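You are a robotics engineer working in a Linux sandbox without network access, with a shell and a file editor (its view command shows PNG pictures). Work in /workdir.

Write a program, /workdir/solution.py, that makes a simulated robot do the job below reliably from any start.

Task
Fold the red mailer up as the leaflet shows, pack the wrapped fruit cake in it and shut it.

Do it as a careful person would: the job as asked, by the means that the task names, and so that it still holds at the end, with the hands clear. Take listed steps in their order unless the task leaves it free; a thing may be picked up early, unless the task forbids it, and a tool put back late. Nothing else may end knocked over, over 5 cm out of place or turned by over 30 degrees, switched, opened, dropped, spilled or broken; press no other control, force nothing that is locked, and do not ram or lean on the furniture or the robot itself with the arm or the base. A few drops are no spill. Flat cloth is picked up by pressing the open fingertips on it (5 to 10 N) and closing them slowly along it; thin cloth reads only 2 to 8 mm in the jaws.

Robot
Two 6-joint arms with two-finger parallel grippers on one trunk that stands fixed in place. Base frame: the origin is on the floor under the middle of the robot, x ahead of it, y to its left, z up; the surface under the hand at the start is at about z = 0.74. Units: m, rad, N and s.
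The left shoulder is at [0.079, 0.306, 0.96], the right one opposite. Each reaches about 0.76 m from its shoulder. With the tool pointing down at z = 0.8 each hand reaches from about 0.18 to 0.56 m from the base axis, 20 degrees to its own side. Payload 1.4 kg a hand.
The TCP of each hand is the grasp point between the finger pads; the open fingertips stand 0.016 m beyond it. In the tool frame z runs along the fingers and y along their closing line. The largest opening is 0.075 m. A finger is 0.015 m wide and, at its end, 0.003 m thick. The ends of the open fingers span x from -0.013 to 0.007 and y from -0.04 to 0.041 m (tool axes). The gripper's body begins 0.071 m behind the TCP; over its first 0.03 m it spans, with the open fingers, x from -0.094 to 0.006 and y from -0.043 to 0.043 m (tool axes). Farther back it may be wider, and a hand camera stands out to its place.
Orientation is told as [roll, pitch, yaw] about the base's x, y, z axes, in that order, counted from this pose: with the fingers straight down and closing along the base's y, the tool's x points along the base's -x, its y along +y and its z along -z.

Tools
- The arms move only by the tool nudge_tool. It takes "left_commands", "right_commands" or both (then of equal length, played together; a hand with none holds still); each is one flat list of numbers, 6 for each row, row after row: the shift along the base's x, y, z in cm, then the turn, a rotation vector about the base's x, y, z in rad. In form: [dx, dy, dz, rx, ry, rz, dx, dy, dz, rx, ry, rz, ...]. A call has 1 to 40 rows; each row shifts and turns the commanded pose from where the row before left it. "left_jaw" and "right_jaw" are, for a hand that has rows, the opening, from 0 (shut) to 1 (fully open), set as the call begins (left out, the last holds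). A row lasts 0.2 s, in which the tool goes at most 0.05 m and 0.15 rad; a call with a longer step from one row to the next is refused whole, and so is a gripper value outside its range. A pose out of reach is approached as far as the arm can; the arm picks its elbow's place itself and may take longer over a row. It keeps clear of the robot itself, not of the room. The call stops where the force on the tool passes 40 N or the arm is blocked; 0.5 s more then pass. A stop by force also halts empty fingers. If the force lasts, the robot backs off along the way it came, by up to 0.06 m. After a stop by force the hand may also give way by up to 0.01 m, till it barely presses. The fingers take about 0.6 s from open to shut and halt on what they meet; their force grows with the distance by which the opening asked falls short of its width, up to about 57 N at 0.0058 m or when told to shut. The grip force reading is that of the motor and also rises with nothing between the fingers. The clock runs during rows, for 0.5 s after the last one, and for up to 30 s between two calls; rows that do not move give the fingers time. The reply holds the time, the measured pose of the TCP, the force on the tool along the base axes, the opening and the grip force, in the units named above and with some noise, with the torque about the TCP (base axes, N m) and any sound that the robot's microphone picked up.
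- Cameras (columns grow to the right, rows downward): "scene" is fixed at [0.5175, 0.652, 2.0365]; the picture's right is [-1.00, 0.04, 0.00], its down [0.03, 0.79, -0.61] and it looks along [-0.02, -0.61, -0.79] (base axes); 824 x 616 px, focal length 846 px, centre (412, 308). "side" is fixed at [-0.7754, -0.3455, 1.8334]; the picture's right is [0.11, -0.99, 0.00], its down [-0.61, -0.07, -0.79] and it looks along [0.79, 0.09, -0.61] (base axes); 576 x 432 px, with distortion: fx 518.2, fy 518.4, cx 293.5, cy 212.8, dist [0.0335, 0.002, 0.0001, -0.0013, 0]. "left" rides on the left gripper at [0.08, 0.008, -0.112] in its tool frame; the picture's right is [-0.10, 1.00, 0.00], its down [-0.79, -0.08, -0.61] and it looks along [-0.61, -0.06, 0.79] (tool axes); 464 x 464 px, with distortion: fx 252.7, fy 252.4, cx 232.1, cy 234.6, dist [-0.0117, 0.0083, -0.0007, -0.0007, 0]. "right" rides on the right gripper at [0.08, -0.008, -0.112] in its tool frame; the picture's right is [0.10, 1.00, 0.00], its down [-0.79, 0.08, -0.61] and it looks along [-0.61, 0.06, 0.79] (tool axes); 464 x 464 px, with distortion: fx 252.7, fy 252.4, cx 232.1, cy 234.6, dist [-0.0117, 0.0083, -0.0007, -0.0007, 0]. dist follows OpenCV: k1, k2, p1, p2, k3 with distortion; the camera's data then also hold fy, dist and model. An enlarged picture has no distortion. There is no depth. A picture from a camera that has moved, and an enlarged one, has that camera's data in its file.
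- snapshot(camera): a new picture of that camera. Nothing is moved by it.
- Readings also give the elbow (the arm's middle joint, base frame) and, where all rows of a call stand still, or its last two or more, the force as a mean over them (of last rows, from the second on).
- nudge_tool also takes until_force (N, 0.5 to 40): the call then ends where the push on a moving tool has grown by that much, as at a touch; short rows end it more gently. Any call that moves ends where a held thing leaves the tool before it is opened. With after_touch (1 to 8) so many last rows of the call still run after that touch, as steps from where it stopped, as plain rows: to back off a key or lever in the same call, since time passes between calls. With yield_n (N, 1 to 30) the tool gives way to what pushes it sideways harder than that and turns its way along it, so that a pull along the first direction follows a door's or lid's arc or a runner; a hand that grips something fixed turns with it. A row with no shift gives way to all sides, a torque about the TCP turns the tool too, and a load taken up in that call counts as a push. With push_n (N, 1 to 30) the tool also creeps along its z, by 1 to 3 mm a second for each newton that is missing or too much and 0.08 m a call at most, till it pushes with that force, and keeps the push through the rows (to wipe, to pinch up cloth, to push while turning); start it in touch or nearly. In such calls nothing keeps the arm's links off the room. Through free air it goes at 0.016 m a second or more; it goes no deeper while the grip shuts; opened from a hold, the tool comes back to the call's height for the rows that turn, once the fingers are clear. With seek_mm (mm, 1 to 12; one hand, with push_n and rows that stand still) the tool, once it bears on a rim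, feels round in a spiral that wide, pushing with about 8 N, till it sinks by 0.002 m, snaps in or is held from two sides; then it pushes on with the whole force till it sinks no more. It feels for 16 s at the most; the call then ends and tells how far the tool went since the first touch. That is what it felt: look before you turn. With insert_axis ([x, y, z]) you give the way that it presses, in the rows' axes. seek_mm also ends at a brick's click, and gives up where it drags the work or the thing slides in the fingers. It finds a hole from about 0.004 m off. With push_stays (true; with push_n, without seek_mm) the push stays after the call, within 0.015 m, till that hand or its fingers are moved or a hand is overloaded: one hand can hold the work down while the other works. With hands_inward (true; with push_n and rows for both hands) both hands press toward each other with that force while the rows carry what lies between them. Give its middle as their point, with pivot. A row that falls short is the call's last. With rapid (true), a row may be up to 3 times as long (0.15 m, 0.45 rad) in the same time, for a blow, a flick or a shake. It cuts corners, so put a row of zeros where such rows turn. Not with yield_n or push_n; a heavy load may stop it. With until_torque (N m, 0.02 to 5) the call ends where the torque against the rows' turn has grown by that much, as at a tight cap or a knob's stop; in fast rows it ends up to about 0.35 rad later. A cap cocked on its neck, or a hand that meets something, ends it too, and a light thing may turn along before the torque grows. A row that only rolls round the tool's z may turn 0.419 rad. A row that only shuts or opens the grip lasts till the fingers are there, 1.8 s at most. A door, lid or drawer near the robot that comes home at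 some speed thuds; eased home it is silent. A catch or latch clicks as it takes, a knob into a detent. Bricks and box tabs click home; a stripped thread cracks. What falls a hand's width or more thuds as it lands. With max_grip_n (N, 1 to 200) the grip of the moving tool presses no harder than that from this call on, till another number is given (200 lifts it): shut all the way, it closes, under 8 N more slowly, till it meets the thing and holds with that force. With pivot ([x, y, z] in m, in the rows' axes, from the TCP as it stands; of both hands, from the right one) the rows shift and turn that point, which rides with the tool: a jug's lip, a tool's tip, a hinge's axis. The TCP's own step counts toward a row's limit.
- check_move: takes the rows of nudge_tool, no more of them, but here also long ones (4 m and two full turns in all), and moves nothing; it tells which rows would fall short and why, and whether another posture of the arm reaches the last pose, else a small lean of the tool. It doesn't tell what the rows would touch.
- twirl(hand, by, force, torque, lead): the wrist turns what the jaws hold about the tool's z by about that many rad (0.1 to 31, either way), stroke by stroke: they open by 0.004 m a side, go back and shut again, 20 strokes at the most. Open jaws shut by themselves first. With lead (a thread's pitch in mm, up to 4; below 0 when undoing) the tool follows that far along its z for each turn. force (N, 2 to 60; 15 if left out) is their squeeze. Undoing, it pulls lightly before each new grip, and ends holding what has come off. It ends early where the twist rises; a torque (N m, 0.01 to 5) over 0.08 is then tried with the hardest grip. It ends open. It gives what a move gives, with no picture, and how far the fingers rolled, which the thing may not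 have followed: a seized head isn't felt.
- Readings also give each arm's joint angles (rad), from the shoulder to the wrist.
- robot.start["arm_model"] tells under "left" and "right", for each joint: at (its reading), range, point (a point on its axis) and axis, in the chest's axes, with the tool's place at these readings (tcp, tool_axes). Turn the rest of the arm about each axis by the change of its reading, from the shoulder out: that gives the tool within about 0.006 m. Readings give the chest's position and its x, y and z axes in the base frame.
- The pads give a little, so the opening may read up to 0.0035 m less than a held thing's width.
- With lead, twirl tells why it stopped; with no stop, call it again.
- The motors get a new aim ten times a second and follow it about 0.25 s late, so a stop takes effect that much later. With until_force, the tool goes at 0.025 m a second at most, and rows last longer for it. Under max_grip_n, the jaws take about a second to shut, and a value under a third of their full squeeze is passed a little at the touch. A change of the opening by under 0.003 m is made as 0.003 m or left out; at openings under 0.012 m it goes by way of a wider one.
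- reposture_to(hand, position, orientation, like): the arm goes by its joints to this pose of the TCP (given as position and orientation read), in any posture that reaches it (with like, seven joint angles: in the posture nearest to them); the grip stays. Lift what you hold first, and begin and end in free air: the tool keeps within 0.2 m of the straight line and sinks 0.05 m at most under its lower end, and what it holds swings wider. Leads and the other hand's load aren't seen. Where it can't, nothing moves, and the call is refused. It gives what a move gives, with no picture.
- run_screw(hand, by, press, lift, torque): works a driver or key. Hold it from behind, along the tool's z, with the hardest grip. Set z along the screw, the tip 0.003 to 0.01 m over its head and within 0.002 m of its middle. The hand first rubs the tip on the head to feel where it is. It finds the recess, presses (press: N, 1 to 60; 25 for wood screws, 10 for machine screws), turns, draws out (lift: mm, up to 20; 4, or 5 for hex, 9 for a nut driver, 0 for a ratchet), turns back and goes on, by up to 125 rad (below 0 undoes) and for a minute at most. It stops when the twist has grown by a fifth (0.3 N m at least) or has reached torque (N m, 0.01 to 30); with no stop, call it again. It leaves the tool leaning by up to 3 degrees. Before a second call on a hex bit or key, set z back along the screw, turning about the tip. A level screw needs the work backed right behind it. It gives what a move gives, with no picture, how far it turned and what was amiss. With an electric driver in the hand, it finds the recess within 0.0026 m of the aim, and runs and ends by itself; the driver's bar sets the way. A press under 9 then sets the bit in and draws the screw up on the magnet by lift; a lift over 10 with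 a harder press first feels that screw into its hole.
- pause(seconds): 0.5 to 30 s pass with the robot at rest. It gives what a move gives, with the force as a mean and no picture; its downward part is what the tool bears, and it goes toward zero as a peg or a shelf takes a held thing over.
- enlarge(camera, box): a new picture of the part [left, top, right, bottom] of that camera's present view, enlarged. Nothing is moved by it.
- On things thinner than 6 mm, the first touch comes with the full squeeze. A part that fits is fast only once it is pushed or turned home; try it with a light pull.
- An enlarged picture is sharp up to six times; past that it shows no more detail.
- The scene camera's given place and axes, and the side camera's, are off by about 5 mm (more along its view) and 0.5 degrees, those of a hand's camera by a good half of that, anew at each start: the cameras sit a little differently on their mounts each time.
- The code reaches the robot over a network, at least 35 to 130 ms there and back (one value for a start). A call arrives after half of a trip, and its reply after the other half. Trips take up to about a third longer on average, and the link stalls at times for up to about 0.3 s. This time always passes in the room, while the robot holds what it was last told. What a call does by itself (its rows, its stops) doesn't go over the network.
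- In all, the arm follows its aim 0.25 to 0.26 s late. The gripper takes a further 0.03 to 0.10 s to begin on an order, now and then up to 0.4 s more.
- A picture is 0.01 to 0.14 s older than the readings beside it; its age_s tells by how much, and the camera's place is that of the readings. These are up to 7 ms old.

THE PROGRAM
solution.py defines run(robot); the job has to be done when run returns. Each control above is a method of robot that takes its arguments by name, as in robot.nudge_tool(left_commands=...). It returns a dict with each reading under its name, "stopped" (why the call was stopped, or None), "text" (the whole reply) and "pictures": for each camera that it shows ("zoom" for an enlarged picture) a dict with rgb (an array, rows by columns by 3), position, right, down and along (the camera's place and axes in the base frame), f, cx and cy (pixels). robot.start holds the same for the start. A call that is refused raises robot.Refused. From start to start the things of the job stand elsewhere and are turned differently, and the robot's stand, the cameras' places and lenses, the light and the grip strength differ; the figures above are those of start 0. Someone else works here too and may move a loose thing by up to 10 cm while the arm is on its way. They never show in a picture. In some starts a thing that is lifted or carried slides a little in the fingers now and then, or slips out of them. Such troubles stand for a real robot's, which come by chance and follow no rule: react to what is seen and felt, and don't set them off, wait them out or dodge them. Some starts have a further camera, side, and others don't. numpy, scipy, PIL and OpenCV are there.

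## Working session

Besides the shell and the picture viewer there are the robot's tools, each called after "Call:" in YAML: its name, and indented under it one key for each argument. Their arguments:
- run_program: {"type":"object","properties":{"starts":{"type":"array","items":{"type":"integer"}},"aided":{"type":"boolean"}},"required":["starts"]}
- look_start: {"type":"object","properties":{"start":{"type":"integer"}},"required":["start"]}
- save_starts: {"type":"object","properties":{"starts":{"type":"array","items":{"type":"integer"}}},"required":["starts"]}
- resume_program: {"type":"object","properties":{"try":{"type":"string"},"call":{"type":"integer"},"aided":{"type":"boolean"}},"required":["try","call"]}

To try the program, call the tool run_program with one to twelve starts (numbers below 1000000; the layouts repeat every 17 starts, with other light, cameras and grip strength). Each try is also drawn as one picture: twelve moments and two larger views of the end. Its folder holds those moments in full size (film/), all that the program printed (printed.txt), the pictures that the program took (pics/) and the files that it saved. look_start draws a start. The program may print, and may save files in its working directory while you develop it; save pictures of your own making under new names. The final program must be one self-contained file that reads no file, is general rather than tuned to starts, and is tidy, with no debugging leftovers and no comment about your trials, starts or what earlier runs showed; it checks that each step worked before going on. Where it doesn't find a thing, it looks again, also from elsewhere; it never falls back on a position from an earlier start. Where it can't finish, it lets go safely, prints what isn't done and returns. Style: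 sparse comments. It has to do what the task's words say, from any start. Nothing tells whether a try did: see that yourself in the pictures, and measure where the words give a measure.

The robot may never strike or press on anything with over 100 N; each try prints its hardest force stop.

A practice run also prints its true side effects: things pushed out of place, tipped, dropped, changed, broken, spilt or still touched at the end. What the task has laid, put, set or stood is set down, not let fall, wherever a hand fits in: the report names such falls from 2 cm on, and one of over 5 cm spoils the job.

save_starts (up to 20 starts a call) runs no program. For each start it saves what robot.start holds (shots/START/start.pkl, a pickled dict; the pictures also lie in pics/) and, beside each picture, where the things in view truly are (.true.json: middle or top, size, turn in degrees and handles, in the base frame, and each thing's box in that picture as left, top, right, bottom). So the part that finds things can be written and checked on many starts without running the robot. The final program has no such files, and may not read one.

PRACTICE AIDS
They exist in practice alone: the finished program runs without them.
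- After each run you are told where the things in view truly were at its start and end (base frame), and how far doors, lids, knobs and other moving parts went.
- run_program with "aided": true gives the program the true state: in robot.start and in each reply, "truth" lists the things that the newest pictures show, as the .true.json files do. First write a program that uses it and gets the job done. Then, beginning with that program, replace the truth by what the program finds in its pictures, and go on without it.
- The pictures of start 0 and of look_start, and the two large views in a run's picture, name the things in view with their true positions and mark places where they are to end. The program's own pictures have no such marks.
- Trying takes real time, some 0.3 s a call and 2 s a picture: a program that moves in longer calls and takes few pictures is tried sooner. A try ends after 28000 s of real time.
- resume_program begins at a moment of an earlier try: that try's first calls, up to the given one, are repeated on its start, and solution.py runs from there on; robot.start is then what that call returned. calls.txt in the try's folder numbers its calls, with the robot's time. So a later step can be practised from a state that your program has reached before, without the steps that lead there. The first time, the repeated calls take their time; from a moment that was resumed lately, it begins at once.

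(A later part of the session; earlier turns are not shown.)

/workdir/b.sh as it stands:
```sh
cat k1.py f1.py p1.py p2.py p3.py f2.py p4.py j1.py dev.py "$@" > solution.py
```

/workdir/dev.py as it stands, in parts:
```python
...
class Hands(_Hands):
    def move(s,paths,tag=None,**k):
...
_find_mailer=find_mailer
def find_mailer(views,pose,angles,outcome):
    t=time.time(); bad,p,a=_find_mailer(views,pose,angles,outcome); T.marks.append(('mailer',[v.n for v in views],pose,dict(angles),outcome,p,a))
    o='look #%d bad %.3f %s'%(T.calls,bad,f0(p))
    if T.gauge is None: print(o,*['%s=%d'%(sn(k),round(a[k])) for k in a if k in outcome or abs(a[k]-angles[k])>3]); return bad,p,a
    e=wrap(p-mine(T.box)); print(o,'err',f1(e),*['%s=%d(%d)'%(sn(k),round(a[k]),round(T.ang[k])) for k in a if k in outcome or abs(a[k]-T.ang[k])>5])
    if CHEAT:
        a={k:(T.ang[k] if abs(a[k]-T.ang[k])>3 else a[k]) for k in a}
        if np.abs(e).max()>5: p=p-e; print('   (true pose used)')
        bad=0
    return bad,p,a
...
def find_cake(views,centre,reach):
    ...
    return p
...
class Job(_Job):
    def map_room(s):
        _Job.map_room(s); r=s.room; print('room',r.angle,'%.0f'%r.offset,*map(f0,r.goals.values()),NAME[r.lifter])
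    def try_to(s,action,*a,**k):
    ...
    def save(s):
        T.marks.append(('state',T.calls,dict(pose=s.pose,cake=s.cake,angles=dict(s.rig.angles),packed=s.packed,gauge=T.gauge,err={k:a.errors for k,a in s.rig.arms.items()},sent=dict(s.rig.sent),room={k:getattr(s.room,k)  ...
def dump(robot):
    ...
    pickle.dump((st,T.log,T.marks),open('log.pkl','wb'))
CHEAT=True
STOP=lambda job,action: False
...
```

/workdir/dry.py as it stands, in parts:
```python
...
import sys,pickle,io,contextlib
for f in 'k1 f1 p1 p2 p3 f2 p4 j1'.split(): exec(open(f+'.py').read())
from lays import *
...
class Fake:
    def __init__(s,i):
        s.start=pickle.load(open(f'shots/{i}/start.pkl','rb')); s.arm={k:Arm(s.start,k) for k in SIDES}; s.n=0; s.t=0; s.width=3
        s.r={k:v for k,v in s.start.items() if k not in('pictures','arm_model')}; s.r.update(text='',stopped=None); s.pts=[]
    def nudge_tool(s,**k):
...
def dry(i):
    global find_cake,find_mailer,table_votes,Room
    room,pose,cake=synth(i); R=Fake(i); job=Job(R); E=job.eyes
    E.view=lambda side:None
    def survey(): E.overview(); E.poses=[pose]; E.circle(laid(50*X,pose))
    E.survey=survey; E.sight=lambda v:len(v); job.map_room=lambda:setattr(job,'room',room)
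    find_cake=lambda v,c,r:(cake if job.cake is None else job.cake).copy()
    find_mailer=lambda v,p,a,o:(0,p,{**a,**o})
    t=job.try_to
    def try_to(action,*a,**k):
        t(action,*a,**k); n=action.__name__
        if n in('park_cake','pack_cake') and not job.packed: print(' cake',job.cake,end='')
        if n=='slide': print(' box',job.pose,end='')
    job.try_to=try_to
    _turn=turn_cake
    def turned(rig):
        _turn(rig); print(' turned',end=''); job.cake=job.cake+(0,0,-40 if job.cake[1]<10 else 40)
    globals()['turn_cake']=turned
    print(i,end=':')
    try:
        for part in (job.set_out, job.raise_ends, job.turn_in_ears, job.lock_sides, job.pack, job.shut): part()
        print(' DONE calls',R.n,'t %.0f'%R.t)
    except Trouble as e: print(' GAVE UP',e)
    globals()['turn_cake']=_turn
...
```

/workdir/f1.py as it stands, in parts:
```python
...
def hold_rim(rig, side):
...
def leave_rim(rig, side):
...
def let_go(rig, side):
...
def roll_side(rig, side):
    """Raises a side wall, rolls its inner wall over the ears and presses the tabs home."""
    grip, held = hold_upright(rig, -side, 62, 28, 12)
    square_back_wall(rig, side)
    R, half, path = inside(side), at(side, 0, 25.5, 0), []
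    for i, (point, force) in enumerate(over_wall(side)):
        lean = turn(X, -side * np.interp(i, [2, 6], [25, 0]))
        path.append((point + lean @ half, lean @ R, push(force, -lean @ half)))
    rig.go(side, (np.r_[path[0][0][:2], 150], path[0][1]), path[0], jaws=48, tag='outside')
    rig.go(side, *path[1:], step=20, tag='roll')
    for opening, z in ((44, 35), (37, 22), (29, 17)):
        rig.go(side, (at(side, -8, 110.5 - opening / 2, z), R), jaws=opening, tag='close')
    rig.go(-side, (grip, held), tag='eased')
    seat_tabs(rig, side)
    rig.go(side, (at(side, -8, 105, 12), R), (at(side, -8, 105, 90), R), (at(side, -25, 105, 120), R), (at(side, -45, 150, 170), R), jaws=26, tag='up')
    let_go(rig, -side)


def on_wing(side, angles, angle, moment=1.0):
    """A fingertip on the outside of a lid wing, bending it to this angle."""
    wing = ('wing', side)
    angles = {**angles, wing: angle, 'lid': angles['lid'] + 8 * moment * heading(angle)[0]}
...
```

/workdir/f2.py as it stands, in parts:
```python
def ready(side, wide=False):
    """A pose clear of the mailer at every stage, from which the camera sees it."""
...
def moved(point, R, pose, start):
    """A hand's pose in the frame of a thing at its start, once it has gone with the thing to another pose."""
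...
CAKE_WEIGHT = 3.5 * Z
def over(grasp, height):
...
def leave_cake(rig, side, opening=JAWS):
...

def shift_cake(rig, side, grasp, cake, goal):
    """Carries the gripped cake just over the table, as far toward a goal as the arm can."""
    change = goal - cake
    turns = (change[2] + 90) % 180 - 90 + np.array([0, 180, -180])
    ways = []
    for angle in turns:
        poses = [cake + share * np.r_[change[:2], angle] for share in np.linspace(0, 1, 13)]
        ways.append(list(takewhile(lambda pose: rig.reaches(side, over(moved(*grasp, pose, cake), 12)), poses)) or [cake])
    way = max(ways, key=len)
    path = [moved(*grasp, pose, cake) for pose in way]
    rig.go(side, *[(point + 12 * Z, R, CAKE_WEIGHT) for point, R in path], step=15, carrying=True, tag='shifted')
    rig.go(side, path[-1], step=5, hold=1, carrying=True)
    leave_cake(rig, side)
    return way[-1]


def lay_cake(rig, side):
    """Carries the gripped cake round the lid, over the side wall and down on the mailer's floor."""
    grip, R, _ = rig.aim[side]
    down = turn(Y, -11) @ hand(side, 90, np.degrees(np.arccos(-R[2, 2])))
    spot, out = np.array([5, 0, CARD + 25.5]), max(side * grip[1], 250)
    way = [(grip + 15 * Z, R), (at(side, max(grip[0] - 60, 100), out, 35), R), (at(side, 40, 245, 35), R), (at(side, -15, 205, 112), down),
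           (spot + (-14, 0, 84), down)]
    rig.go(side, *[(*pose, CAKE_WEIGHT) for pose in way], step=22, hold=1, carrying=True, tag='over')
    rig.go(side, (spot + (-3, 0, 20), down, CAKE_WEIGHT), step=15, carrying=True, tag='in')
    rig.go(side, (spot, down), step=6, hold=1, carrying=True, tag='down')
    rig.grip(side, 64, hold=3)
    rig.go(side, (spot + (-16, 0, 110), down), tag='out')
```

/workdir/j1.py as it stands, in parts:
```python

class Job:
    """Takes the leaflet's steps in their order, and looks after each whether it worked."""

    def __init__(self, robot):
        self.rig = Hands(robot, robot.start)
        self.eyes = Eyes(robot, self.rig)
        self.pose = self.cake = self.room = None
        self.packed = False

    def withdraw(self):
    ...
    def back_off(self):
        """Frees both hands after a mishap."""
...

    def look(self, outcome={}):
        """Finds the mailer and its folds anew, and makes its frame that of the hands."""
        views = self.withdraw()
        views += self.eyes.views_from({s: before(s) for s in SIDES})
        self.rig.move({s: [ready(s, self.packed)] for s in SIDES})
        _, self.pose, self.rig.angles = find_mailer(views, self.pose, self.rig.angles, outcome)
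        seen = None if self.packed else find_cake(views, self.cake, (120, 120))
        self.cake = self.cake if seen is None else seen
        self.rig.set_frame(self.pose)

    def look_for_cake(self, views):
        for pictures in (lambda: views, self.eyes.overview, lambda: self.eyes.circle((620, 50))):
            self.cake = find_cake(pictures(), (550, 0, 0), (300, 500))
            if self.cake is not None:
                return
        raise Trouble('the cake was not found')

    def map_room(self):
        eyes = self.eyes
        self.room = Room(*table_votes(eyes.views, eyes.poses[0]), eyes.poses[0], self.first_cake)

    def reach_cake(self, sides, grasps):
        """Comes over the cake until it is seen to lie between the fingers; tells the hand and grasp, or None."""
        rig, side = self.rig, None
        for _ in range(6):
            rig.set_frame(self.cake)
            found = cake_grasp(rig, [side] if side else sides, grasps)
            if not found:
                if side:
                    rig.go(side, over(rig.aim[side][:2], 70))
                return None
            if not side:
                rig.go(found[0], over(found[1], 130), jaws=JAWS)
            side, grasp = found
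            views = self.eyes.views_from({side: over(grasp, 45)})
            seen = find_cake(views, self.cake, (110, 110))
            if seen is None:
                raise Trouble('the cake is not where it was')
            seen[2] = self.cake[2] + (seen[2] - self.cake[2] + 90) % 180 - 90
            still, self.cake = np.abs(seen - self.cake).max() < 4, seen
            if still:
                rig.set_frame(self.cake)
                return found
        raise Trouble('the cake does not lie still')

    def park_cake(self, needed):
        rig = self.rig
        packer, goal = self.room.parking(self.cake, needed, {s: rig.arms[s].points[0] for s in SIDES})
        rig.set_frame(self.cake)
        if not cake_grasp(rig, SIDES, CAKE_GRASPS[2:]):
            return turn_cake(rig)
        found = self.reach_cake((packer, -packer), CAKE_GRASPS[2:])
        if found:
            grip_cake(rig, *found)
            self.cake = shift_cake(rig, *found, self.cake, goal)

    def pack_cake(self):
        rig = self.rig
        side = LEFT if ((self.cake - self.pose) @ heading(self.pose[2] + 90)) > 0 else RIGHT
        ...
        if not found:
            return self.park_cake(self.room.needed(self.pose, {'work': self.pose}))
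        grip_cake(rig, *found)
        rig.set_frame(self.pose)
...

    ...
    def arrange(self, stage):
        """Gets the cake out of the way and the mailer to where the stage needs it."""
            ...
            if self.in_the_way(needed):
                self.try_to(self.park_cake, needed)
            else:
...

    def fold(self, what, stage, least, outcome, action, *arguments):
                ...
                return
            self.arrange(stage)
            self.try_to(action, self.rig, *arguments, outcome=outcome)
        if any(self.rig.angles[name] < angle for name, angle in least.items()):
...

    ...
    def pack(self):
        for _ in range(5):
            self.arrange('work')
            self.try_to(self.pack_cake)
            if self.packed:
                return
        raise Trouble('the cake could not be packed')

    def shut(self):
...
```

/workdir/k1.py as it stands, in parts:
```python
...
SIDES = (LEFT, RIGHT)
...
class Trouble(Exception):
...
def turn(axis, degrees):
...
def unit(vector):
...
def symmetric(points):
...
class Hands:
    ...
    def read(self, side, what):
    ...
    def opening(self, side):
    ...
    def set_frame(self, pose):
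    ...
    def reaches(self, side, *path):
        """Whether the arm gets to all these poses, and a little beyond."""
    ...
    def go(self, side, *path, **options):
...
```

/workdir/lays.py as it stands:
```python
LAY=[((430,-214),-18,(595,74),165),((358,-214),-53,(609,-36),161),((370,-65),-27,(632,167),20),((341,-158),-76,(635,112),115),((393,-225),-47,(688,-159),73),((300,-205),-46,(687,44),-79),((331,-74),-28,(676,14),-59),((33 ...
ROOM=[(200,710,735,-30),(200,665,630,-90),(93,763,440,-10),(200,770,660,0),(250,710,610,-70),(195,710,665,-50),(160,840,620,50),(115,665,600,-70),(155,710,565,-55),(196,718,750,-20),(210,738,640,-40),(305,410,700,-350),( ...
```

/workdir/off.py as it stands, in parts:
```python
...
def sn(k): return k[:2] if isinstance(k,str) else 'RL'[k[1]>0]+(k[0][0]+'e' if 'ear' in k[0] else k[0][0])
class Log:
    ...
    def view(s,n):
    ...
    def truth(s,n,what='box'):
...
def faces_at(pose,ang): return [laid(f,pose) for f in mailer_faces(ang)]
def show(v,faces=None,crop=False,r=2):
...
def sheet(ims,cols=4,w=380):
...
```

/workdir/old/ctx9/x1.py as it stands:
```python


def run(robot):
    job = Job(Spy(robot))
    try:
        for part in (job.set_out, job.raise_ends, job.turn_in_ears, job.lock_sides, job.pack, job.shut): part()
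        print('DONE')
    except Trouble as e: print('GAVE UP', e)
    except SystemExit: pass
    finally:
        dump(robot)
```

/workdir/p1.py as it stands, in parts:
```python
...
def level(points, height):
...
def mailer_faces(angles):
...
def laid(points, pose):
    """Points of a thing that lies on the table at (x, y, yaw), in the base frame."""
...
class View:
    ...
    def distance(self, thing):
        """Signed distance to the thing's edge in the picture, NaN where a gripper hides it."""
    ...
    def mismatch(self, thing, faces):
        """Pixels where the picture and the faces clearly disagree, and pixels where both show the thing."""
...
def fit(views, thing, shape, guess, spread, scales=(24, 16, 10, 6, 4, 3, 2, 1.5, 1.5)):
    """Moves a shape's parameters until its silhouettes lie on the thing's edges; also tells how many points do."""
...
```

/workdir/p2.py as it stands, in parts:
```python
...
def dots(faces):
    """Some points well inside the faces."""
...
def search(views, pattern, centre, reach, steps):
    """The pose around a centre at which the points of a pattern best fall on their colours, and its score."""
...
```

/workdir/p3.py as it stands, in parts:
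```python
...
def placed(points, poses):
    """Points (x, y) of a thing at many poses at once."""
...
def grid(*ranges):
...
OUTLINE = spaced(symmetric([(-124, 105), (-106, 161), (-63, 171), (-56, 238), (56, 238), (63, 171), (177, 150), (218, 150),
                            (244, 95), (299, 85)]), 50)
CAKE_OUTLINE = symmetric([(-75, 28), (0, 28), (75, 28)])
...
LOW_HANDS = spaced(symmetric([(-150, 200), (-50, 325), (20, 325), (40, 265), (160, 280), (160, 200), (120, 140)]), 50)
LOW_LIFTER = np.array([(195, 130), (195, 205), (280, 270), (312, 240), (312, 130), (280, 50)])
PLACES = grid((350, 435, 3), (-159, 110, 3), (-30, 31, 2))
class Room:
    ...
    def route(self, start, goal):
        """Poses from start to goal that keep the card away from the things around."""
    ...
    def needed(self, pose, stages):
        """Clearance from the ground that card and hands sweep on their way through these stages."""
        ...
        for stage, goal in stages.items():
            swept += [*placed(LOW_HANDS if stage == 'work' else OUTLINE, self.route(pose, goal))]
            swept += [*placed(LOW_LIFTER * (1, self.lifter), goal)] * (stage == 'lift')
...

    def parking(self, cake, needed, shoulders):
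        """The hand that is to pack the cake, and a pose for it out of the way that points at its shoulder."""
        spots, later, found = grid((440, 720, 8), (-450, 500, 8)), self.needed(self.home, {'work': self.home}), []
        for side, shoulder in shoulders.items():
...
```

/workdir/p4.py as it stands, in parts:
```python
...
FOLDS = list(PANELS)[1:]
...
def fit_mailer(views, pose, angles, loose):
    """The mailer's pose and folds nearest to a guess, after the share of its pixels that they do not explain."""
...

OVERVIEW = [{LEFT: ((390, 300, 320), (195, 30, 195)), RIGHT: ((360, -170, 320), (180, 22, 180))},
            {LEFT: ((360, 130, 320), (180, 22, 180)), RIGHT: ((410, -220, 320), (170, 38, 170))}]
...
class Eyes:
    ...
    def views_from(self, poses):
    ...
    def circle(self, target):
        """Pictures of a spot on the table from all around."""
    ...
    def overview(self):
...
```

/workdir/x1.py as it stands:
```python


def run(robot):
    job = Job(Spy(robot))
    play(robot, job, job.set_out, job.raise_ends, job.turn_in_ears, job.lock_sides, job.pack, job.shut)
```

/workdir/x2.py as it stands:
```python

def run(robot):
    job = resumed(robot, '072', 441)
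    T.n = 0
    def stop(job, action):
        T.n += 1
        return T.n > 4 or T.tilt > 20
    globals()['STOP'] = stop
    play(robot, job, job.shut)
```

```bash
cd /workdir && cat lays.py syn.py | cut -c1-220; python3 - <<'E'
from lays import *
import inspect
E
cat ev.py | cut -c1-220; ls runs | tail -12; sed -n 1,200p runs/073*/printed.txt | cut -c1-200 | tail -30
```

```text
LAY=[((430,-214),-18,(595,74),165),((358,-214),-53,(609,-36),161),((370,-65),-27,(632,167),20),((341,-158),-76,(635,112),115),((393,-225),-47,(688,-159),73),((300,-205),-46,(687,44),-79),((331,-74),-28,(676,14),-59),((33
ROOM=[(200,710,735,-30),(200,665,630,-90),(93,763,440,-10),(200,770,660,0),(250,710,610,-70),(195,710,665,-50),(160,840,620,50),(115,665,600,-70),(155,710,565,-55),(196,718,750,-20),(210,738,640,-40),(305,410,700,-350),(
"""synthetic rooms + 3D clearances"""
exec(open('rec.py').read().split("if __name__")[0])
for f in ('p1.py','p2.py','p3.py'): exec(open(f).read())
from lays import *
def frame(i): return (heading(0),heading(90)) if i==11 else (heading(-45),heading(45))
def synth(i):
    u,v=frame(i); ue,vc,lu,lv=ROOM[i]; U,V=MAP@u,MAP@v; pose=np.r_[LAY[i][0],LAY[i][1]].astype(float); cake=np.r_[LAY[i][2],LAY[i][3]].astype(float)
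    t=(U>ue)&(V<vc)&~((U>lu)&(U<lu+200)&(V<lv)&(V>lv-400))&~((U>ue+622)&(V>vc-710)&(V<vc-290))&~area([*placed(OUTLINE,pose),*placed(CAKE_OUTLINE,cake)])
    return Room(t*5.,~t*5.,pose,cake),pose,cake
def gaps(i,P):
    u,v=frame(i); ue,vc,lu,lv=ROOM[i]; U,V,H=P@u,P@v,P[:,2]; s,c=np.sin(.44),np.cos(.44)
    a,n=(U-lu)*s+H*c,(U-lu)*c-H*s
    leaf=np.sqrt(n**2+(a-np.clip(a,0,290))**2+np.maximum(V-lv,0)**2); k=leaf.argmin(); hit=(leaf<6)
    return (leaf.min() if not hit.any() else (V[hit]-lv).min()),np.where((V>vc)&(H<110),-np.minimum(V-vc,110-H),np.hypot(np.maximum(vc-V,0),np.maximum(H-110,0))).min(),np.hypot(np.maximum(ue+622-U,0),np.maximum(V-vc+290,
def cloud(log,steps=None):
    o=[]
    for step,tag,h,a,b,w,*_ in log:
        if steps and not steps(step): continue
        for p,R in between(a,b,max(1,int(np.linalg.norm(a[0]-b[0])/20))):
            W=np.vstack([hand_points(w)[::3]@R.T+p,wrist_points(h,p,R,((390,0),))]); o.append(W[(np.abs(W[:,1])>220)|(W[:,0]>200)|(W[:,0]<-130)])
    return np.unique(np.round(np.vstack(o)/4),axis=0)*4
if __name__=='__main__':
    import time
    D=pickle.load(open('/tmp/maps.pkl','rb'))
    for i,(yes,no,p) in {}.items():
        t=time.time(); r=Room(yes,no,p,np.r_[LAY[i][2],LAY[i][3]].astype(float)); print('real',i,r.angle,'%.0f'%r.offset,ROOM[i][0],*r.goals.values(),r.lifter,'%.1fs'%(time.time()-t))
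    L={s:record(LEFT,s,s)[0] for s in SIDES}; ST_={'edge':('front',),'lift':('lift','back')}; ST_['work']=tuple({l[0] for l in L[1]}-{'front','lift','back'})
    C={(k,s):cloud(L[s],lambda n:n in ST_[k]) for k in ST_ for s in SIDES}
    for i in range(17):
        r,pose,cake=synth(i); o=[]
        for k,g in r.goals.items():
            s=r.lifter if k=='lift' else 1 if g[1]>0 else -1; m=margins([l for l in L[s] if l[0] in ST_[k]],*g)
            o+=[g,np.array(gaps(i,laid(C[k,s],g)-TABLE*Z)).clip(None,99),'|']
        need=r.needed(pose,{k:r.goals[k] for k in ('edge','lift')}); lat=r.needed(r.goals['lift'],{'work':r.home}); sh={s:AR[s].points[0] for s in SIDES}; side,spot=r.parking(cake,need,{s:AR[s].points[0] for s in SIDES})
        print(i,NAME[r.lifter][0],*o,'cake %.0f'%need(placed(CAKE_OUTLINE,cake)).min(),NAME[side][0],spot,'%.0f %.0f %.0f'%(need(P).min(),lat(P).min(),r.clear(P).min()),r.parking(spot,lat,sh) if lat(P).min()<10 else '','
exec(open('off.py').read())
class FakeRig:
    def aim_here(s): pass
def recal(L):
    rig=FakeRig(); rig.arms={s:Arm(L.st,s) for s in SIDES}; E=Eyes(None,rig)
    used=set(n for m in L.marks if m[0]=='mailer' for n in m[1])|set(m[1][0] for m in L.marks if m[0]=='cake' and len(m[1])==1)
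    mk=lambda n:View(dict(L.log[n]['pic'],rgb=cv2.imdecode(L.log[n]['pic']['rgb'],1)),rig.arms[L.log[n]['side']],L.log[n]['w'])
    free=[n for n in range(len(L.log)) if n not in used]; k=next(i for i in range(1,len(free)) if free[i]!=free[i-1]+1); A,B=free[:k],free[k:k+16]
    E.views=[View(L.st['pictures'][NAME[s]],rig.arms[s],75) for s in SIDES]+[mk(n) for n in A]; E.poses=[L.log[0]['box'].copy()]
    n=E.sight(E.views[:6])
    for arm in rig.arms.values():
        own=[v for v in E.views if v.arm is arm]; E.fingertips.append((own[0],find_fingertips(own)))
    n+=E.sight([v for v in E.views if all(v is not o[0] for o in E.sightings)])
    E.poses.append(L.truth(B[0])[0]); n+=E.sight([mk(n) for n in B])
    print('sighted',n,'of',len(A)+len(B)+2,E.poses,'rms %.2f'%np.sqrt(np.mean(calibrate.left**2)),[(a.mount,'%.4f'%a.depth) for a in rig.arms.values()])
    return {s:rig.arms[s].errors for s in SIDES},(L.log[B[0]]['box'],E.poses[-1])
def apply(L,err,gauge):
    for l in L.log: l['err']=err[l['side']]; l['gauge']=gauge
def report(L,looks,f=None):
    for m in looks:
        n=m[1][0]; p0,a0=L.truth(n); V=[L.view(k) for k in m[1]]; t=time.time()
        bad,p,a=(f or find_mailer)(V,m[2],m[3],m[4])
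        print('#%d %.1fs bad %.3f'%(L.log[n]['call'],time.time()-t,bad),p-p0,*['%s=%d(%d)'%(sn(k),round(a[k]),round(a0[k])) for k in a if k in m[4] or abs(a[k]-a0[k])>3.5])
065_start13
065_start2
065_start5
066_start10
066_start14
067_start2
068_start2
069_start2
070_start2
071_start2
072_start2
073_start2
   creased l[106 56 168] e[-1 1 2] F[-3 2 3] w2.2 fl=111 li=-29 Rr=95 Ri=86 ba=85
   relaxed l[39 56 196] e[-2 1 1] F[0 -1 1] w2.2 fl=60 li=-1 ba=91
   let go l[-6 67 223] e[-1 -5 1] F[0 -1 -1] w50.2
look #461 bad 0.069 [403 51 2] err [1.7 1.7 0.1] li=1(-1) fl=56(60) Rr=81(94) Ri=99(86)
> crease_lid 1 #461 t969
   touch r[-1 -102 67] e[-1 1 2] F[0 0 0] w0.0
   press r[-2 -108 60] e[-2 -5 -5] F[1 2 19] w0.0
   behind l[83 -18 166] e[-2 -3 1] F[0 0 0] w0.0
   lid l[-40 -17 81] e[-1 -2 2] F[1 1 2] w0.0 li=80
   eased l[7 -16 152] e[-1 -1 1] F[-2 0 1] w0.0 li=50
look #478 bad 0.000 [403 52 2] err [1.6 2.1 -0.9] li=47(50)
> tuck_flap 1 #478 t1010
   touch r[-1 -103 67] e[-1 0 2] F[1 0 0] w0.0
   press r[-4 -107 59] e[-4 -4 -7] F[0 1 21] w0.0
   on flap l[-59 -15 142] e[-2 0 0] F[0 0 1] w0.0
   (60, 70) l[-70 -16 110] e[0 -1 2] F[0 1 2] w0.0 r[-3 -106 59] e[-3 -3 -6] F[-1 -1 23] w0.0 fl=64 li=58
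   (64, 80) l[-68 -14 96] e[0 1 1] F[-2 0 1] w0.0 r[-4 -106 60] e[-4 -3 -6] F[1 1 20] w0.0 fl=75 li=62
   (61, 90) l[-62 -14 99] e[0 1 1] F[-3 1 1] w0.0 r[-5 -106 59] e[-5 -3 -6] F[1 -1 20] w0.0 fl=82
   (57, 100) l[-54 -14 104] e[2 1 1] F[-2 -1 2] w0.0 r[-5 -106 59] e[-5 -3 -6] F[2 -2 21] w0.0 fl=93 li=58 ba=89
   (57, 108) l[-50 -14 103] e[3 1 2] F[-4 1 1] w0.0 r[-6 -107 58] e[-6 -4 -7] F[2 -1 20] w0.0 fl=101
   (64, 108) l[-52 -14 89] e[4 1 3] F[-3 0 2] w0.0 r[-7 -107 58] e[-7 -4 -7] F[3 -1 20] w0.0 fl=104 li=64
   (72, 105) l[-55 -13 74] e[5 2 3] F[-3 0 1] w0.0 r[-7 -107 58] e[-7 -4 -7] F[3 -1 20] w0.0 li=72
   eased l[-77 -17 77] e[-2 -2 0] F[1 -2 0] w0.0 r[-3 -106 60] e[-3 -3 -6] F[1 1 21] w0.0 fl=101
   off l[-77 -2 134] e[-2 -2 -1] F[0 -1 0] w0.0
   down l[-49 0 74] e[-4 0 0] F[-1 1 2] w0.0 fl=93 li=86 fr=90
   shut l[-55 3 65] e[-7 3 -4] F[-1 1 1] w0.0 fl=90 li=90 ba=91
   eased l[-51 -3 87] e[-3 -3 0] F[0 1 0] w0.0
   up l[-72 60 160] e[-2 0 0] F[0 0 0] w0.0
look #506 bad 0.000 [403 51 2] err [1.5 1.8 -0.0] li=90(90) fl=90(90)
DONE
```

```bash
cd /workdir && mkdir -p old/ctx10 && cp k1.py f1.py p1.py p2.py p3.py f2.py p4.py j1.py dev.py old/ctx10/ && python3 - <<'E'
s=open('dry.py').read()
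s=s.replace("for f in 'k1 f1 p1 p2 p3 f2 p4 j1'.split(): exec(open(f+'.py').read())","for f in 'k1 f1 p1 p2 p3 f2 p4 j1'.split(): exec(open(f+'.py').read().replace(\"raise Trouble('a finger slid off the card')\",'pass'))")
s=s.replace("s.r.update(text='',stopped=None)","s.r.update(text='click, click',stopped=None)")
open('dry.py','w').write(s)
from lays import *
for i,l in enumerate(LAY): print(i,l,ROOM[i])
E
(time python3 dry.py 0 1 2 3 4 5 6 7 8 | cut -c1-260 > /tmp/a.txt) 2>&1 | grep real & python3 dry.py 9 10 11 12 13 14 15 16 | cut -c1-260 > /tmp/b.txt; wait; cat /tmp/a.txt /tmp/b.txt | head -50
```

```text
0 ((430, -214), -18, (595, 74), 165) (200, 710, 735, -30)
1 ((358, -214), -53, (609, -36), 161) (200, 665, 630, -90)
2 ((370, -65), -27, (632, 167), 20) (93, 763, 440, -10)
3 ((341, -158), -76, (635, 112), 115) (200, 770, 660, 0)
4 ((393, -225), -47, (688, -159), 73) (250, 710, 610, -70)
5 ((300, -205), -46, (687, 44), -79) (195, 710, 665, -50)
6 ((331, -74), -28, (676, 14), -59) (160, 840, 620, 50)
7 ((331, -106), -77, (541, 62), 173) (115, 665, 600, -70)
8 ((315, -165), -41, (610, 103), -93) (155, 710, 565, -55)
9 ((348, -250), -14, (607, 118), -55) (196, 718, 750, -20)
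10 ((370, -122), -16, (666, 137), 6) (210, 738, 640, -40)
11 ((434, -155), -28, (615, 187), 133) (305, 410, 700, -350)
12 ((383, 39), -51, (694, 6), -96) (120, 835, 430, 40)
13 ((450, -54), -75, (561, 253), -61) (88, 811, 620, 70)
14 ((388, -13), -22, (745, 204), -23) (145, 860, 500, 100)
15 ((429, -88), -44, (598, 229), 130) (90, 810, 565, 70)
16 ((302, -111), -35, (535, 40), -85) (100, 725, 500, -55)
real	0m32.522s
0: cake [656. 134. 164.] box [371. -69. -28.] box [392. -57.   0.] DONE calls 316 t 834
1: cake [656. 134. 164.] box [371. -69. -28.] box [392. -57.   0.] DONE calls 316 t 835
2: cake [656. 246.  -5.] box [374.  84. -26.] box [392.  42.   0.] DONE calls 316 t 837
3: cake [656. 134. 164.] box [371. -69. -28.] box [392. -57.   0.] DONE calls 316 t 834
4: turned cake [ 688. -159.   33.] cake [685. -48.  18.] cake [685. -48.  18.] cake [685. -48.  18.] cake [685. -48.  18.] cake [685. -48.  18.] cake [685. -48.  18.] cake [685. -48.  18.] cake [685. -48.  18.] cake [685. -48.  18.] cake [685. -48.  18.] cake 
5: turned cake [687.  44. -39.] cake [656. 142. -15.] box [377. -57. -26.] box [392. -51.   0.] DONE calls 322 t 851
6: cake [656. 190. -10.] box [374. -12. -26.] box [392.  -3.   0.] DONE calls 316 t 833
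7: cake [656. 150. 166.] box [371.  51. -28.] box [389. -27.   0.] DONE calls 316 t 837
8: cake [656. 198. -10.] box [371.  -6. -28.] box [392.   0.   0.] DONE calls 316 t 834
9: cake [664. 198. -10.] box [377. -60. -26.] box [392. -54.   0.] DONE calls 316 t 834
10: box [377. -81. -26.] box [395. -69.   0.] DONE calls 305 t 810
11: cake [656. 198. 170.] box [404.   0.   0.] DONE calls 306 t 817
12: turned cake [ 694.    6. -136.] cake [ 616. -282. -178.] box [371.  42. -28.] box [392.  48.   0.] box [404.  72.  -2.] DONE calls 331 t 866
13: cake [664. 278.  -2.] box [371.  87. -28.] box [392.  15.   0.] DONE calls 316 t 837
14: box [371.   6. -28.] box [392.  18.   0.] box [425.  66.  -6.] cake [696. 190. -10.] cake [696. 190. -10.] cake [696. 190. -10.] cake [696. 190. -10.] cake [696. 190. -10.] GAVE UP the cake could not be packed
15: cake [664. 254. 176.] box [371.  87. -28.] box [392.  27.   0.] DONE calls 316 t 836
16: cake [656. 198. -10.] box [374.  72. -26.] box [392.   0.   0.] DONE calls 316 t 838
```

```bash
cd /workdir && cat > t24.py <<'E'
exec(open('off.py').read())
L=Log('072'); ims=[]
print([(L.log[m[1][0]]['call'],list(m[4])) for m in L.looks])
for m in L.looks[1:2]+Log('073').looks[:0]:
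    p0,a0=L.truth(m[1][0])
    for n in m[1]:
        v=L.view(n); F=faces_at(p0,a0); ims.append(show(v,F)); 
    for n in m[1]:
        v=L.view(n); f=v.distance('mailer'); im=np.zeros((*f.shape,3),'u1'); im[f<0]=(0,0,200); im[v.hidden]=(90,0,0); im[v.masks['cake']]=(0,200,0); ims.append(im); print(v.mismatch('mailer',F))
sheet(ims)
E
python3 t24.py
```

```text
[(400, []), (418, [('wing', 1)]), (436, [('wing', -1)]), (455, ['flap', 'lid']), (471, ['lid']), (498, ['lid', 'flap']), (509, []), (520, []), (531, [])]
(np.int64(0), np.int64(44357))
(np.int64(0), np.int64(55100))
(np.int64(0), np.int64(81937))
(np.int64(0), np.int64(85505))
```

View /workdir/v/m.png

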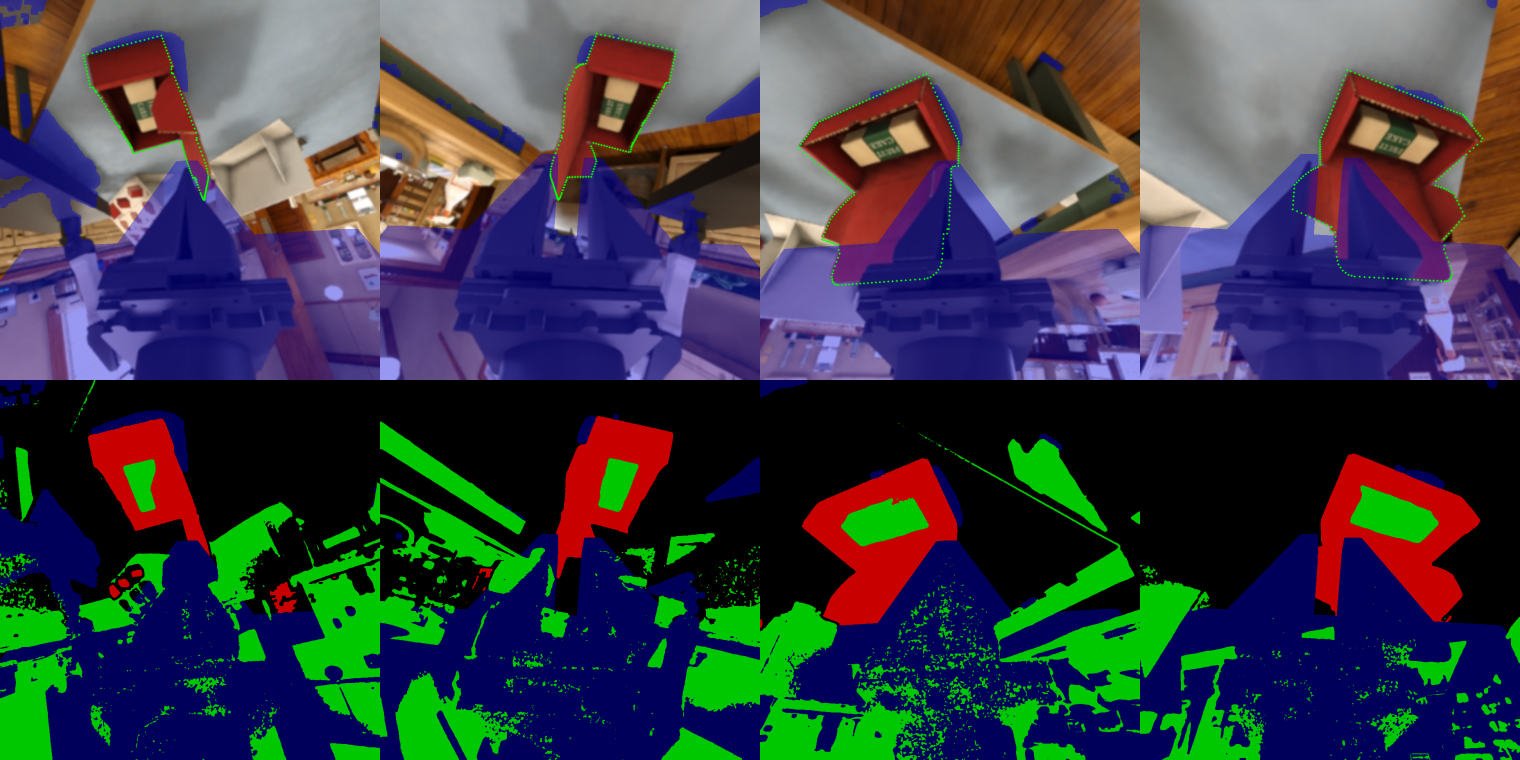

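```bash
cd /workdir && cat > t25.py <<'E'
exec(open('off.py').read())
def fm(views,pose,angles,loose):
    def shape(x): return [laid(face, x) for face in mailer_faces(dict(zip(FOLDS, x[3:])))]
    guess, spread = [*pose, *(angles[name] for name in FOLDS)], [10, 10, 5, *(20 if name in loose else 3 for name in FOLDS)]
    x,good,count = fit(views, 'mailer', shape, guess, spread)
    wrong, right = np.sum([view.mismatch('mailer', shape(x)) for view in views], 0)
    a=dict(zip(FOLDS,x[3:]))
    return '%.4f %.2f '%(wrong/(wrong+right+1),good/count)+','.join('%s=%d'%(sn(k),a[k]) for k in list(loose)[:2])
for run in sys.argv[1:]:
    L=Log(run); prev=None
    for m in L.looks:
        V=[L.view(k) for k in m[1]]; n=m[1][0]; p0,a0=L.truth(n)
        if m[4] and prev:
            pv,pp,pa=prev; o=m[4]
            print(run,L.log[n]['call'],','.join('%s=%d'%(sn(k),a0[k]) for k in list(o)[:2]),'| done: O',fm(V,m[2],{**pa,**o},o),' B',fm(V,m[2],pa,o),'| not: O',fm(pv,pp,{**pa,**o},o),' B',fm(pv,pp,pa,o),flush=True)
        prev=V,p0,a0
E
python3 t25.py 068 > /tmp/a.txt & python3 t25.py 070 071 072 073 > /tmp/b.txt; wait; cat /tmp/a.txt /tmp/b.txt
```

```text
068 111 fr=83 | done: O 0.0000 0.92 fr=84  B 0.0541 0.75 fr=-26 | not: O 0.0375 0.74 fr=65  B 0.0000 0.90 fr=1
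068 137 ba=0,li=0 | done: O 0.0000 0.90 ba=1,li=-3  B 0.0000 0.90 ba=1,li=-2 | not: O 0.0000 0.91 ba=0,li=-1  B 0.0000 0.90 ba=0,li=-1
068 153 ba=0,li=0 | done: O 0.0000 0.93 ba=1,li=-2  B 0.0000 0.93 ba=1,li=-2 | not: O 0.0000 0.91 ba=2,li=-3  B 0.0000 0.91 ba=1,li=-2
068 169 ba=0,li=0 | done: O 0.0000 0.92 ba=2,li=-3  B 0.0000 0.92 ba=1,li=-2 | not: O 0.0000 0.93 ba=1,li=-2  B 0.0000 0.93 ba=1,li=-1
068 207 ba=39,li=0 | done: O 0.0000 0.91 ba=37,li=3  B 0.0000 0.91 ba=37,li=3 | not: O 0.0000 0.98 ba=0,li=0  B 0.0000 0.98 ba=-1,li=1
068 222 ba=87,li=1 | done: O 0.0002 0.83 ba=84,li=6  B 0.0005 0.85 ba=79,li=14 | not: O 0.0993 0.59 ba=47,li=48  B 0.0000 0.92 ba=37,li=3
068 237 Rfe=-1,Rbe=25 | done: O 0.0119 0.89 Rfe=83,Rbe=85  B 0.0000 0.91 Rfe=-2,Rbe=0 | not: O 0.0135 0.83 Rfe=84,Rbe=84  B 0.0000 0.89 Rfe=0,Rbe=-13
068 252 Rfe=87,Rbe=81 | done: O 0.0000 0.95 Rfe=97,Rbe=85  B 0.0002 0.94 Rfe=36,Rbe=33 | not: O 0.0116 0.89 Rfe=84,Rbe=84  B 0.0000 0.92 Rfe=-1,Rbe=25
068 267 Lfe=79,Lbe=32 | done: O 0.0000 0.89 Lfe=82,Lbe=85  B 0.0002 0.87 Lfe=35,Lbe=-1 | not: O 0.0226 0.86 Lfe=85,Lbe=84  B 0.0000 0.95 Lfe=0,Lbe=-13
068 278 Lfe=79,Lbe=80 | done: O 0.0000 0.89 Lfe=80,Lbe=85  B 0.0000 0.90 Lfe=78,Lbe=32 | not: O 0.0000 0.90 Lfe=82,Lbe=85  B 0.0000 0.91 Lfe=80,Lbe=32
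068 292 fr=83,ba=88 | done: O 0.0000 0.90 fr=85,ba=89  B 0.0000 0.90 fr=85,ba=89 | not: O 0.0000 0.90 fr=70,ba=74  B 0.0000 0.89 fr=70,ba=74
068 305 Lo=31 | done: O 0.0011 0.92 Lo=31  B 0.0149 0.88 Lo=29 | not: O 0.0000 0.88 Lo=5  B 0.0000 0.92 Lo=0
068 325 Lo=90,Lr=59 | done: O 0.7350 0.13 Lo=68,Lr=80  B 0.7305 0.44 Lo=58,Lr=0 | not: O 0.0571 0.81 Lo=96,Lr=81  B 0.0011 0.92 Lo=30,Lr=1
070 262 Rbe=90,ba=64 | done: O 0.0004 0.90 Rbe=93,ba=64  B 0.0105 0.87 Rbe=16,ba=64 | not: O 0.0147 0.88 Rbe=90,ba=69  B 0.0008 0.91 Rbe=-13,ba=69
070 277 Lfe=91,fr=70 | done: O 0.0003 0.86 Lfe=91,fr=72  B 0.0003 0.85 Lfe=38,fr=72 | not: O 0.0023 0.87 Lfe=86,fr=83  B 0.0004 0.90 Lfe=0,fr=83
070 292 Rfe=94,fr=69 | done: O 0.0003 0.88 Rfe=102,fr=72  B 0.0004 0.87 Rfe=37,fr=72 | not: O 0.0062 0.85 Rfe=86,fr=72  B 0.0003 0.86 Rfe=0,fr=72
070 309 Lo=33,fr=83 | done: O 0.0011 0.88 Lo=31,fr=85  B 0.0011 0.88 Lo=31,fr=85 | not: O 0.0003 0.88 Lo=-3,fr=72  B 0.0003 0.88 Lo=-3,fr=72
070 326 Ro=33,fr=83 | done: O 0.0018 0.82 Ro=30,fr=85  B 0.0019 0.82 Ro=29,fr=85 | not: O 0.0011 0.88 Ro=-5,fr=85  B 0.0011 0.88 Ro=-5,fr=85
070 354 Lo=89,Lr=82 | done: O 0.0007 0.81 Lo=93,Lr=81  B 0.0007 0.76 Lo=92,Lr=31 | not: O 0.0602 0.77 Lo=95,Lr=81  B 0.0017 0.84 Lo=29,Lr=4
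070 382 Ro=51,Rr=53 | done: O 0.0007 0.81 Ro=53,Rr=84  B 0.0061 0.75 Ro=53,Rr=37 | not: O 0.0886 0.69 Ro=106,Rr=82  B 0.0005 0.82 Ro=27,Rr=5
070 410 Ro=14,Rr=55 | done: O 0.0676 0.73 Ro=81,Rr=81  B 0.0000 0.78 Ro=18,Rr=72 | not: O 0.0007 0.81 Ro=53,Rr=84  B 0.0000 0.84 Ro=52,Rr=83
070 438 Ro=15,Rr=49 | done: O 0.0683 0.72 Ro=73,Rr=80  B 0.0000 0.83 Ro=20,Rr=65 | not: O 0.0676 0.73 Ro=81,Rr=81  B 0.0000 0.77 Ro=17,Rr=71
070 466 Ro=20,Rr=47 | done: O 0.0722 0.68 Ro=70,Rr=75  B 0.0000 0.82 Ro=19,Rr=62 | not: O 0.0683 0.72 Ro=73,Rr=80  B 0.0000 0.84 Ro=20,Rr=65
072 418 Lw=89 | done: O 0.0000 0.88 Lw=90  B 0.0085 0.80 Lw=12 | not: O 0.0235 0.74 Lw=114  B 0.0006 0.85 Lw=2
072 436 Rw=91 | done: O 0.0005 0.82 Rw=87  B 0.0092 0.72 Rw=11 | not: O 0.0214 0.75 Rw=109  B 0.0000 0.88 Rw=-1
072 455 fl=52,li=1 | done: O 0.0025 0.84 fl=48,li=4  B 0.0049 0.77 fl=19,li=2 | not: O 0.0030 0.74 fl=33,li=-1  B 0.0005 0.82 fl=-1,li=-1
072 471 li=47 | done: O 0.0004 0.66 li=43  B 0.2983 0.38 li=6 | not: O 0.1677 0.35 li=70  B 0.0024 0.83 li=3
072 498 li=47,fl=53 | done: O 0.1217 0.57 li=100,fl=90  B 0.0019 0.75 li=45,fl=54 | not: O 0.1227 0.54 li=95,fl=90  B 0.0004 0.70 li=42,fl=56
073 473 li=49 | done: O 0.0000 0.71 li=46  B 0.2773 0.37 li=9 | not: O 0.1656 0.66 li=100  B 0.0692 0.77 li=0
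073 501 li=89,fl=90 | done: O 0.0000 0.82 li=89,fl=90  B 0.0000 0.80 li=86,fl=84 | not: O 0.1241 0.52 li=99,fl=90  B 0.0000 0.74 li=45,fl=64
```

```bash
cd /workdir && python3 - <<'E'
import re
def sub(f,a,b,n=1):
    s=open(f).read(); assert s.count(a)>=1,(f,a); open(f,'w').write(s.replace(a,b) if n==0 else s.replace(a,b,n))
# parking
sub('p3.py',"""LOW_LIFTER = ""","""TRAY = symmetric([(-65, 112), (70, 150)])
LOW_LIFTER = """)
sub('p3.py',"""            swept += [*placed(LOW_HANDS if stage == 'work' else OUTLINE, self.route(pose, goal))]""",
"""            swept += [*placed({'work': LOW_HANDS, 'pack': TRAY}.get(stage, OUTLINE), self.route(pose, goal))]""")
sub('p3.py',"""    def parking(self, cake, needed, shoulders):""","""    def parking(self, cake, needed, later, shoulders):""")
sub('p3.py',"""        spots, later, found = grid((440, 720, 8), (-450, 500, 8)), self.needed(self.home, {'work': self.home}), []""",
"""        spots, found = grid((440, 720, 8), (-450, 500, 8)), []""")
s=open('f2.py').read()
a=s.index('def shift_cake'); b=s.index('def lay_cake')
s=s[:a]+'''def shift_cake(rig, side, grasp, cake, goal):
    """Carries the gripped cake just over the table toward a goal, or as near to it as the arm can."""
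    change, pulls = goal - cake, np.outer(range(0, 101, 10), np.r_[unit(rig.arms[side].points[0, :2] - goal[:2]), 0])

    def within_reach(pose):
        return next((near for near in pose + pulls if rig.reaches(side, over(moved(*grasp, near, cake), 12))), None)

    ways = []
    for angle in (change[2] + 90) % 180 - 90 + np.array([0, 180, -180]):
        poses = (within_reach(cake + share * np.r_[change[:2], angle]) for share in np.linspace(0, 1, 13)[1:])
        ways.append([cake, *takewhile(lambda pose: pose is not None, poses)])
    way = max(ways, key=lambda poses: len(poses) - np.linalg.norm((poses[-1] - goal)[:2]) / 50)
    path = [moved(*grasp, pose, cake) for pose in way]
    rig.go(side, *[(point + 12 * Z, R, CAKE_WEIGHT) for point, R in path], step=15, carrying=True, tag='shifted')
    rig.go(side, path[-1], step=5, hold=1, carrying=True)
    leave_cake(rig, side)
    return way[-1]


'''+s[b:]
open('f2.py','w').write(s)
s=open('p4.py').read()
a=s.index('def find_mailer'); b=s.index('OVERVIEW')
s=s[:a]+'''def find_mailer(views, pose, angles, outcome, reach=130):
    """Fits the folds that a step should have left, unless those before it fit clearly better; searches if neither does."""
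    def fitted(start):
        found = fit_mailer(views, start, {**angles, **outcome}, outcome)
        if outcome and found[0] > 0.001:
            before = fit_mailer(views, start, angles, outcome)
            return before if before[0] < 0.9 * found[0] - 0.001 else found
        return found

    found = fitted(pose)
    if found[0] > 0.03:
        pattern = [('mailer', dots(mailer_faces({**angles, **outcome})))]
        found = min(found, fitted(search(views, pattern, pose, (reach, reach, 40), (13, 13, 8))[0]), key=lambda one: one[0])
    return found


'''+s[b:]
open('p4.py','w').write(s)
s=open('j1.py').read()
a=s.index('    def look(self'); b=s.index('    def map_room')
s=s[:a]+'''    def look(self, outcome={}):
        """Finds the mailer and its folds anew, and makes its frame that of the hands."""
        rig, views = self.rig, self.withdraw()
        views += self.eyes.views_from({s: before(s) for s in SIDES})
        rig.move({s: [ready(s, self.packed)] for s in SIDES})
        doubt, pose, angles = find_mailer(views, self.pose, rig.angles, outcome)
        if doubt > LOST:
            doubt, pose, angles = find_mailer(self.eyes.overview(), self.pose, rig.angles, outcome, 260)
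            self.withdraw()
        if doubt > LOST:
            raise Trouble('the mailer was lost from sight')
        self.pose, rig.angles, self.views = pose, angles, views
        seen = None if self.packed else find_cake(views, self.cake, (120, 120))
        if seen is not None and np.linalg.norm((seen - self.cake)[:2]) > 15:
            self.cake = seen
        rig.set_frame(self.pose)

    def look_for_cake(self, views):
        for pictures in (lambda: views, self.eyes.overview, lambda: self.eyes.circle((620, 50))):
            seen = find_cake(pictures(), (550, 0, 0), (300, 500))
            if seen is not None:
                self.cake = seen
                return
        raise Trouble('the cake was not found')

    def holds_cake(self):
        """Whether the last look showed the cake lying along the mailer's floor."""
        seen = find_cake(self.views[2:], self.pose + (0, 0, 90), (33, 33))
        if seen is None:
            return False
        corners = (level(placed(CAKE_OUTLINE, seen)[0] - self.pose[:2], 0) @ turn(Z, self.pose[2]))[:, :2]
        return bool((np.abs(corners) < (68, 108)).all())

'''+s[b:]
s=s.replace('''class Job:''','''LOST = 0.3


class Job:''')
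s=s.replace("self.pose = self.cake = self.room = None","self.pose = self.cake = self.first_cake = self.room = self.views = None")
s=s.replace('''            if seen is None:
                raise Trouble('the cake is not where it was')
''','''            if seen is None:
                rig.go(side, over(grasp, 130))
                self.look_for_cake(self.withdraw())
                raise Trouble('the cake was not where it had been')
''')
s=s.replace('''    def park_cake(self, needed):
        rig = self.rig
        packer, goal = self.room.parking(self.cake, needed, {s''','''    def park_cake(self, needed, later):
        rig = self.rig
        packer, goal = self.room.parking(self.cake, needed, later, {s''')
s=s.replace('''            return self.park_cake(self.room.needed(self.pose, {'work': self.pose}))
''','''            tray = self.room.needed(self.pose, {'pack': self.pose})
            return self.park_cake(tray, tray)
''')
s=s.replace("self.try_to(self.park_cake, needed)","self.try_to(self.park_cake, needed, room.needed(room.home, {'work': room.home}))")
s=s.replace('''        for _ in range(5):
            self.arrange('work')
            self.try_to(self.pack_cake)
            if self.packed:
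                return
''','''        for _ in range(7):
            self.try_to(self.pack_cake)
            self.packed = self.holds_cake()
            if self.packed:
                return
''')
s=s.replace('''        lay_cake(rig, side)
        self.packed = True
''','''        lay_cake(rig, side)
''')
s=s.replace('''            self.arrange(stage)
            self.try_to(action''','''            if self.rig.angles['flap'] < 30:
                self.arrange(stage)
            self.try_to(action''')
s+='''

def run(robot):
    job = Job(robot)
    steps = [('finding the mailer and the cake', job.set_out), ('raising the front and back wall', job.raise_ends),
             ('turning in the ears', job.turn_in_ears), ('locking the side walls', job.lock_sides),
             ('packing the cake', job.pack), ('shutting the lid', job.shut)]
    try:
        while steps:
            steps[0][1]()
            steps.pop(0)
        print('The cake is packed and the mailer is shut.')
    except (Trouble, robot.Refused) as trouble:
        job.back_off()
        print(f'Stopped, as {trouble}. Not done: {", ".join(name for name, _ in steps)}.')
'''
open('j1.py','w').write(s)
sub('f1.py',"""    let_go(rig, -side)


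def on_wing""","""    let_go(rig, -side)
    hold_rim(rig, side)
    leave_rim(rig, side)


def on_wing""")
sub('dry.py',"find_mailer=lambda v,p,a,o:(0,p,{**a,**o})","find_mailer=lambda v,p,a,o:(0,p,{**a,**o}); job.holds_cake=lambda:job.rig.opening(1)==64 or job.rig.opening(-1)==64")
sub('dev.py',"def find_mailer(views,pose,angles,outcome):\n    t=time.time(); bad,p,a=_find_mailer(views,pose,angles,outcome)","def find_mailer(views,pose,angles,outcome,*more):\n    t=time.time(); bad,p,a=_find_mailer(views,pose,angles,outcome,*more)")
sub('dev.py',"if k not in('rig','eyes','room')}","if k not in('rig','eyes','room','views')}")
sub('dev.py',"CHEAT=True","CHEAT=False")
E
(python3 dry.py 0 2 4 5 7 8 | cut -c1-260 > /tmp/a.txt) & python3 dry.py 10 11 12 13 14 15 16 | cut -c1-260 > /tmp/b.txt; wait; cat /tmp/a.txt /tmp/b.txt | head -50
```

```text
0: cake [656. 134. 164.] box [371. -69. -28.] box [392. -57.   0.] cake [656. 134. 164.] DONE calls 326 t 853
2: cake [656. 246.  -5.] box [374.  84. -26.] box [392.  42.   0.] cake [656. 246.  -5.] DONE calls 326 t 856
4: turned cake [ 688. -159.   33.] cake [611.  36.  -0.] cake [680. 174. -11.] box [ 371. -141.  -28.] box [ 398. -117.   -2.] box [ 416. -102.    0.] cake [680. 174. -11.] DONE calls 353 t 910
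5: turned cake [687.  44. -39.] cake [656. 142. -15.] box [377. -57. -26.] box [392. -51.   0.] cake [656. 142. -15.] DONE calls 332 t 870
7: cake [656. 150. 166.] box [371.  51. -28.] box [389. -27.   0.] cake [656. 150. 166.] DONE calls 326 t 856
8: cake [656. 198. -10.] box [371.  -6. -28.] box [392.   0.   0.] cake [656. 198. -10.] DONE calls 326 t 852
10: box [377. -81. -26.] box [395. -69.   0.] cake [666. 137.   6.] DONE calls 315 t 829
11: cake [656. 198. 170.] box [404.   0.   0.] cake [656. 198. 170.] DONE calls 316 t 835
12: turned cake [ 694.    6. -136.] cake [ 616. -282. -178.] box [371.  42. -28.] box [392.  48.   0.] box [404.  72.  -2.] cake [ 616. -282. -178.] DONE calls 341 t 885
13: cake [664. 278.  -2.] box [371.  87. -28.] box [392.  15.   0.] cake [664. 278.  -2.] DONE calls 326 t 855
14: box [371.   6. -28.] box [392.  18.   0.] box [425.  66.  -6.] cake [656. 238.  -6.] cake [656. 238.  -6.] DONE calls 336 t 870
15: cake [664. 254. 176.] box [371.  87. -28.] box [392.  27.   0.] cake [664. 254. 176.] DONE calls 326 t 855
16: cake [656. 198. -10.] box [374.  72. -26.] box [392.   0.   0.] cake [656. 198. -10.] DONE calls 326 t 856
```

```bash
cd /workdir && sh b.sh x1.py && python3 -c "import solution"
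```

```text
(no output)
```

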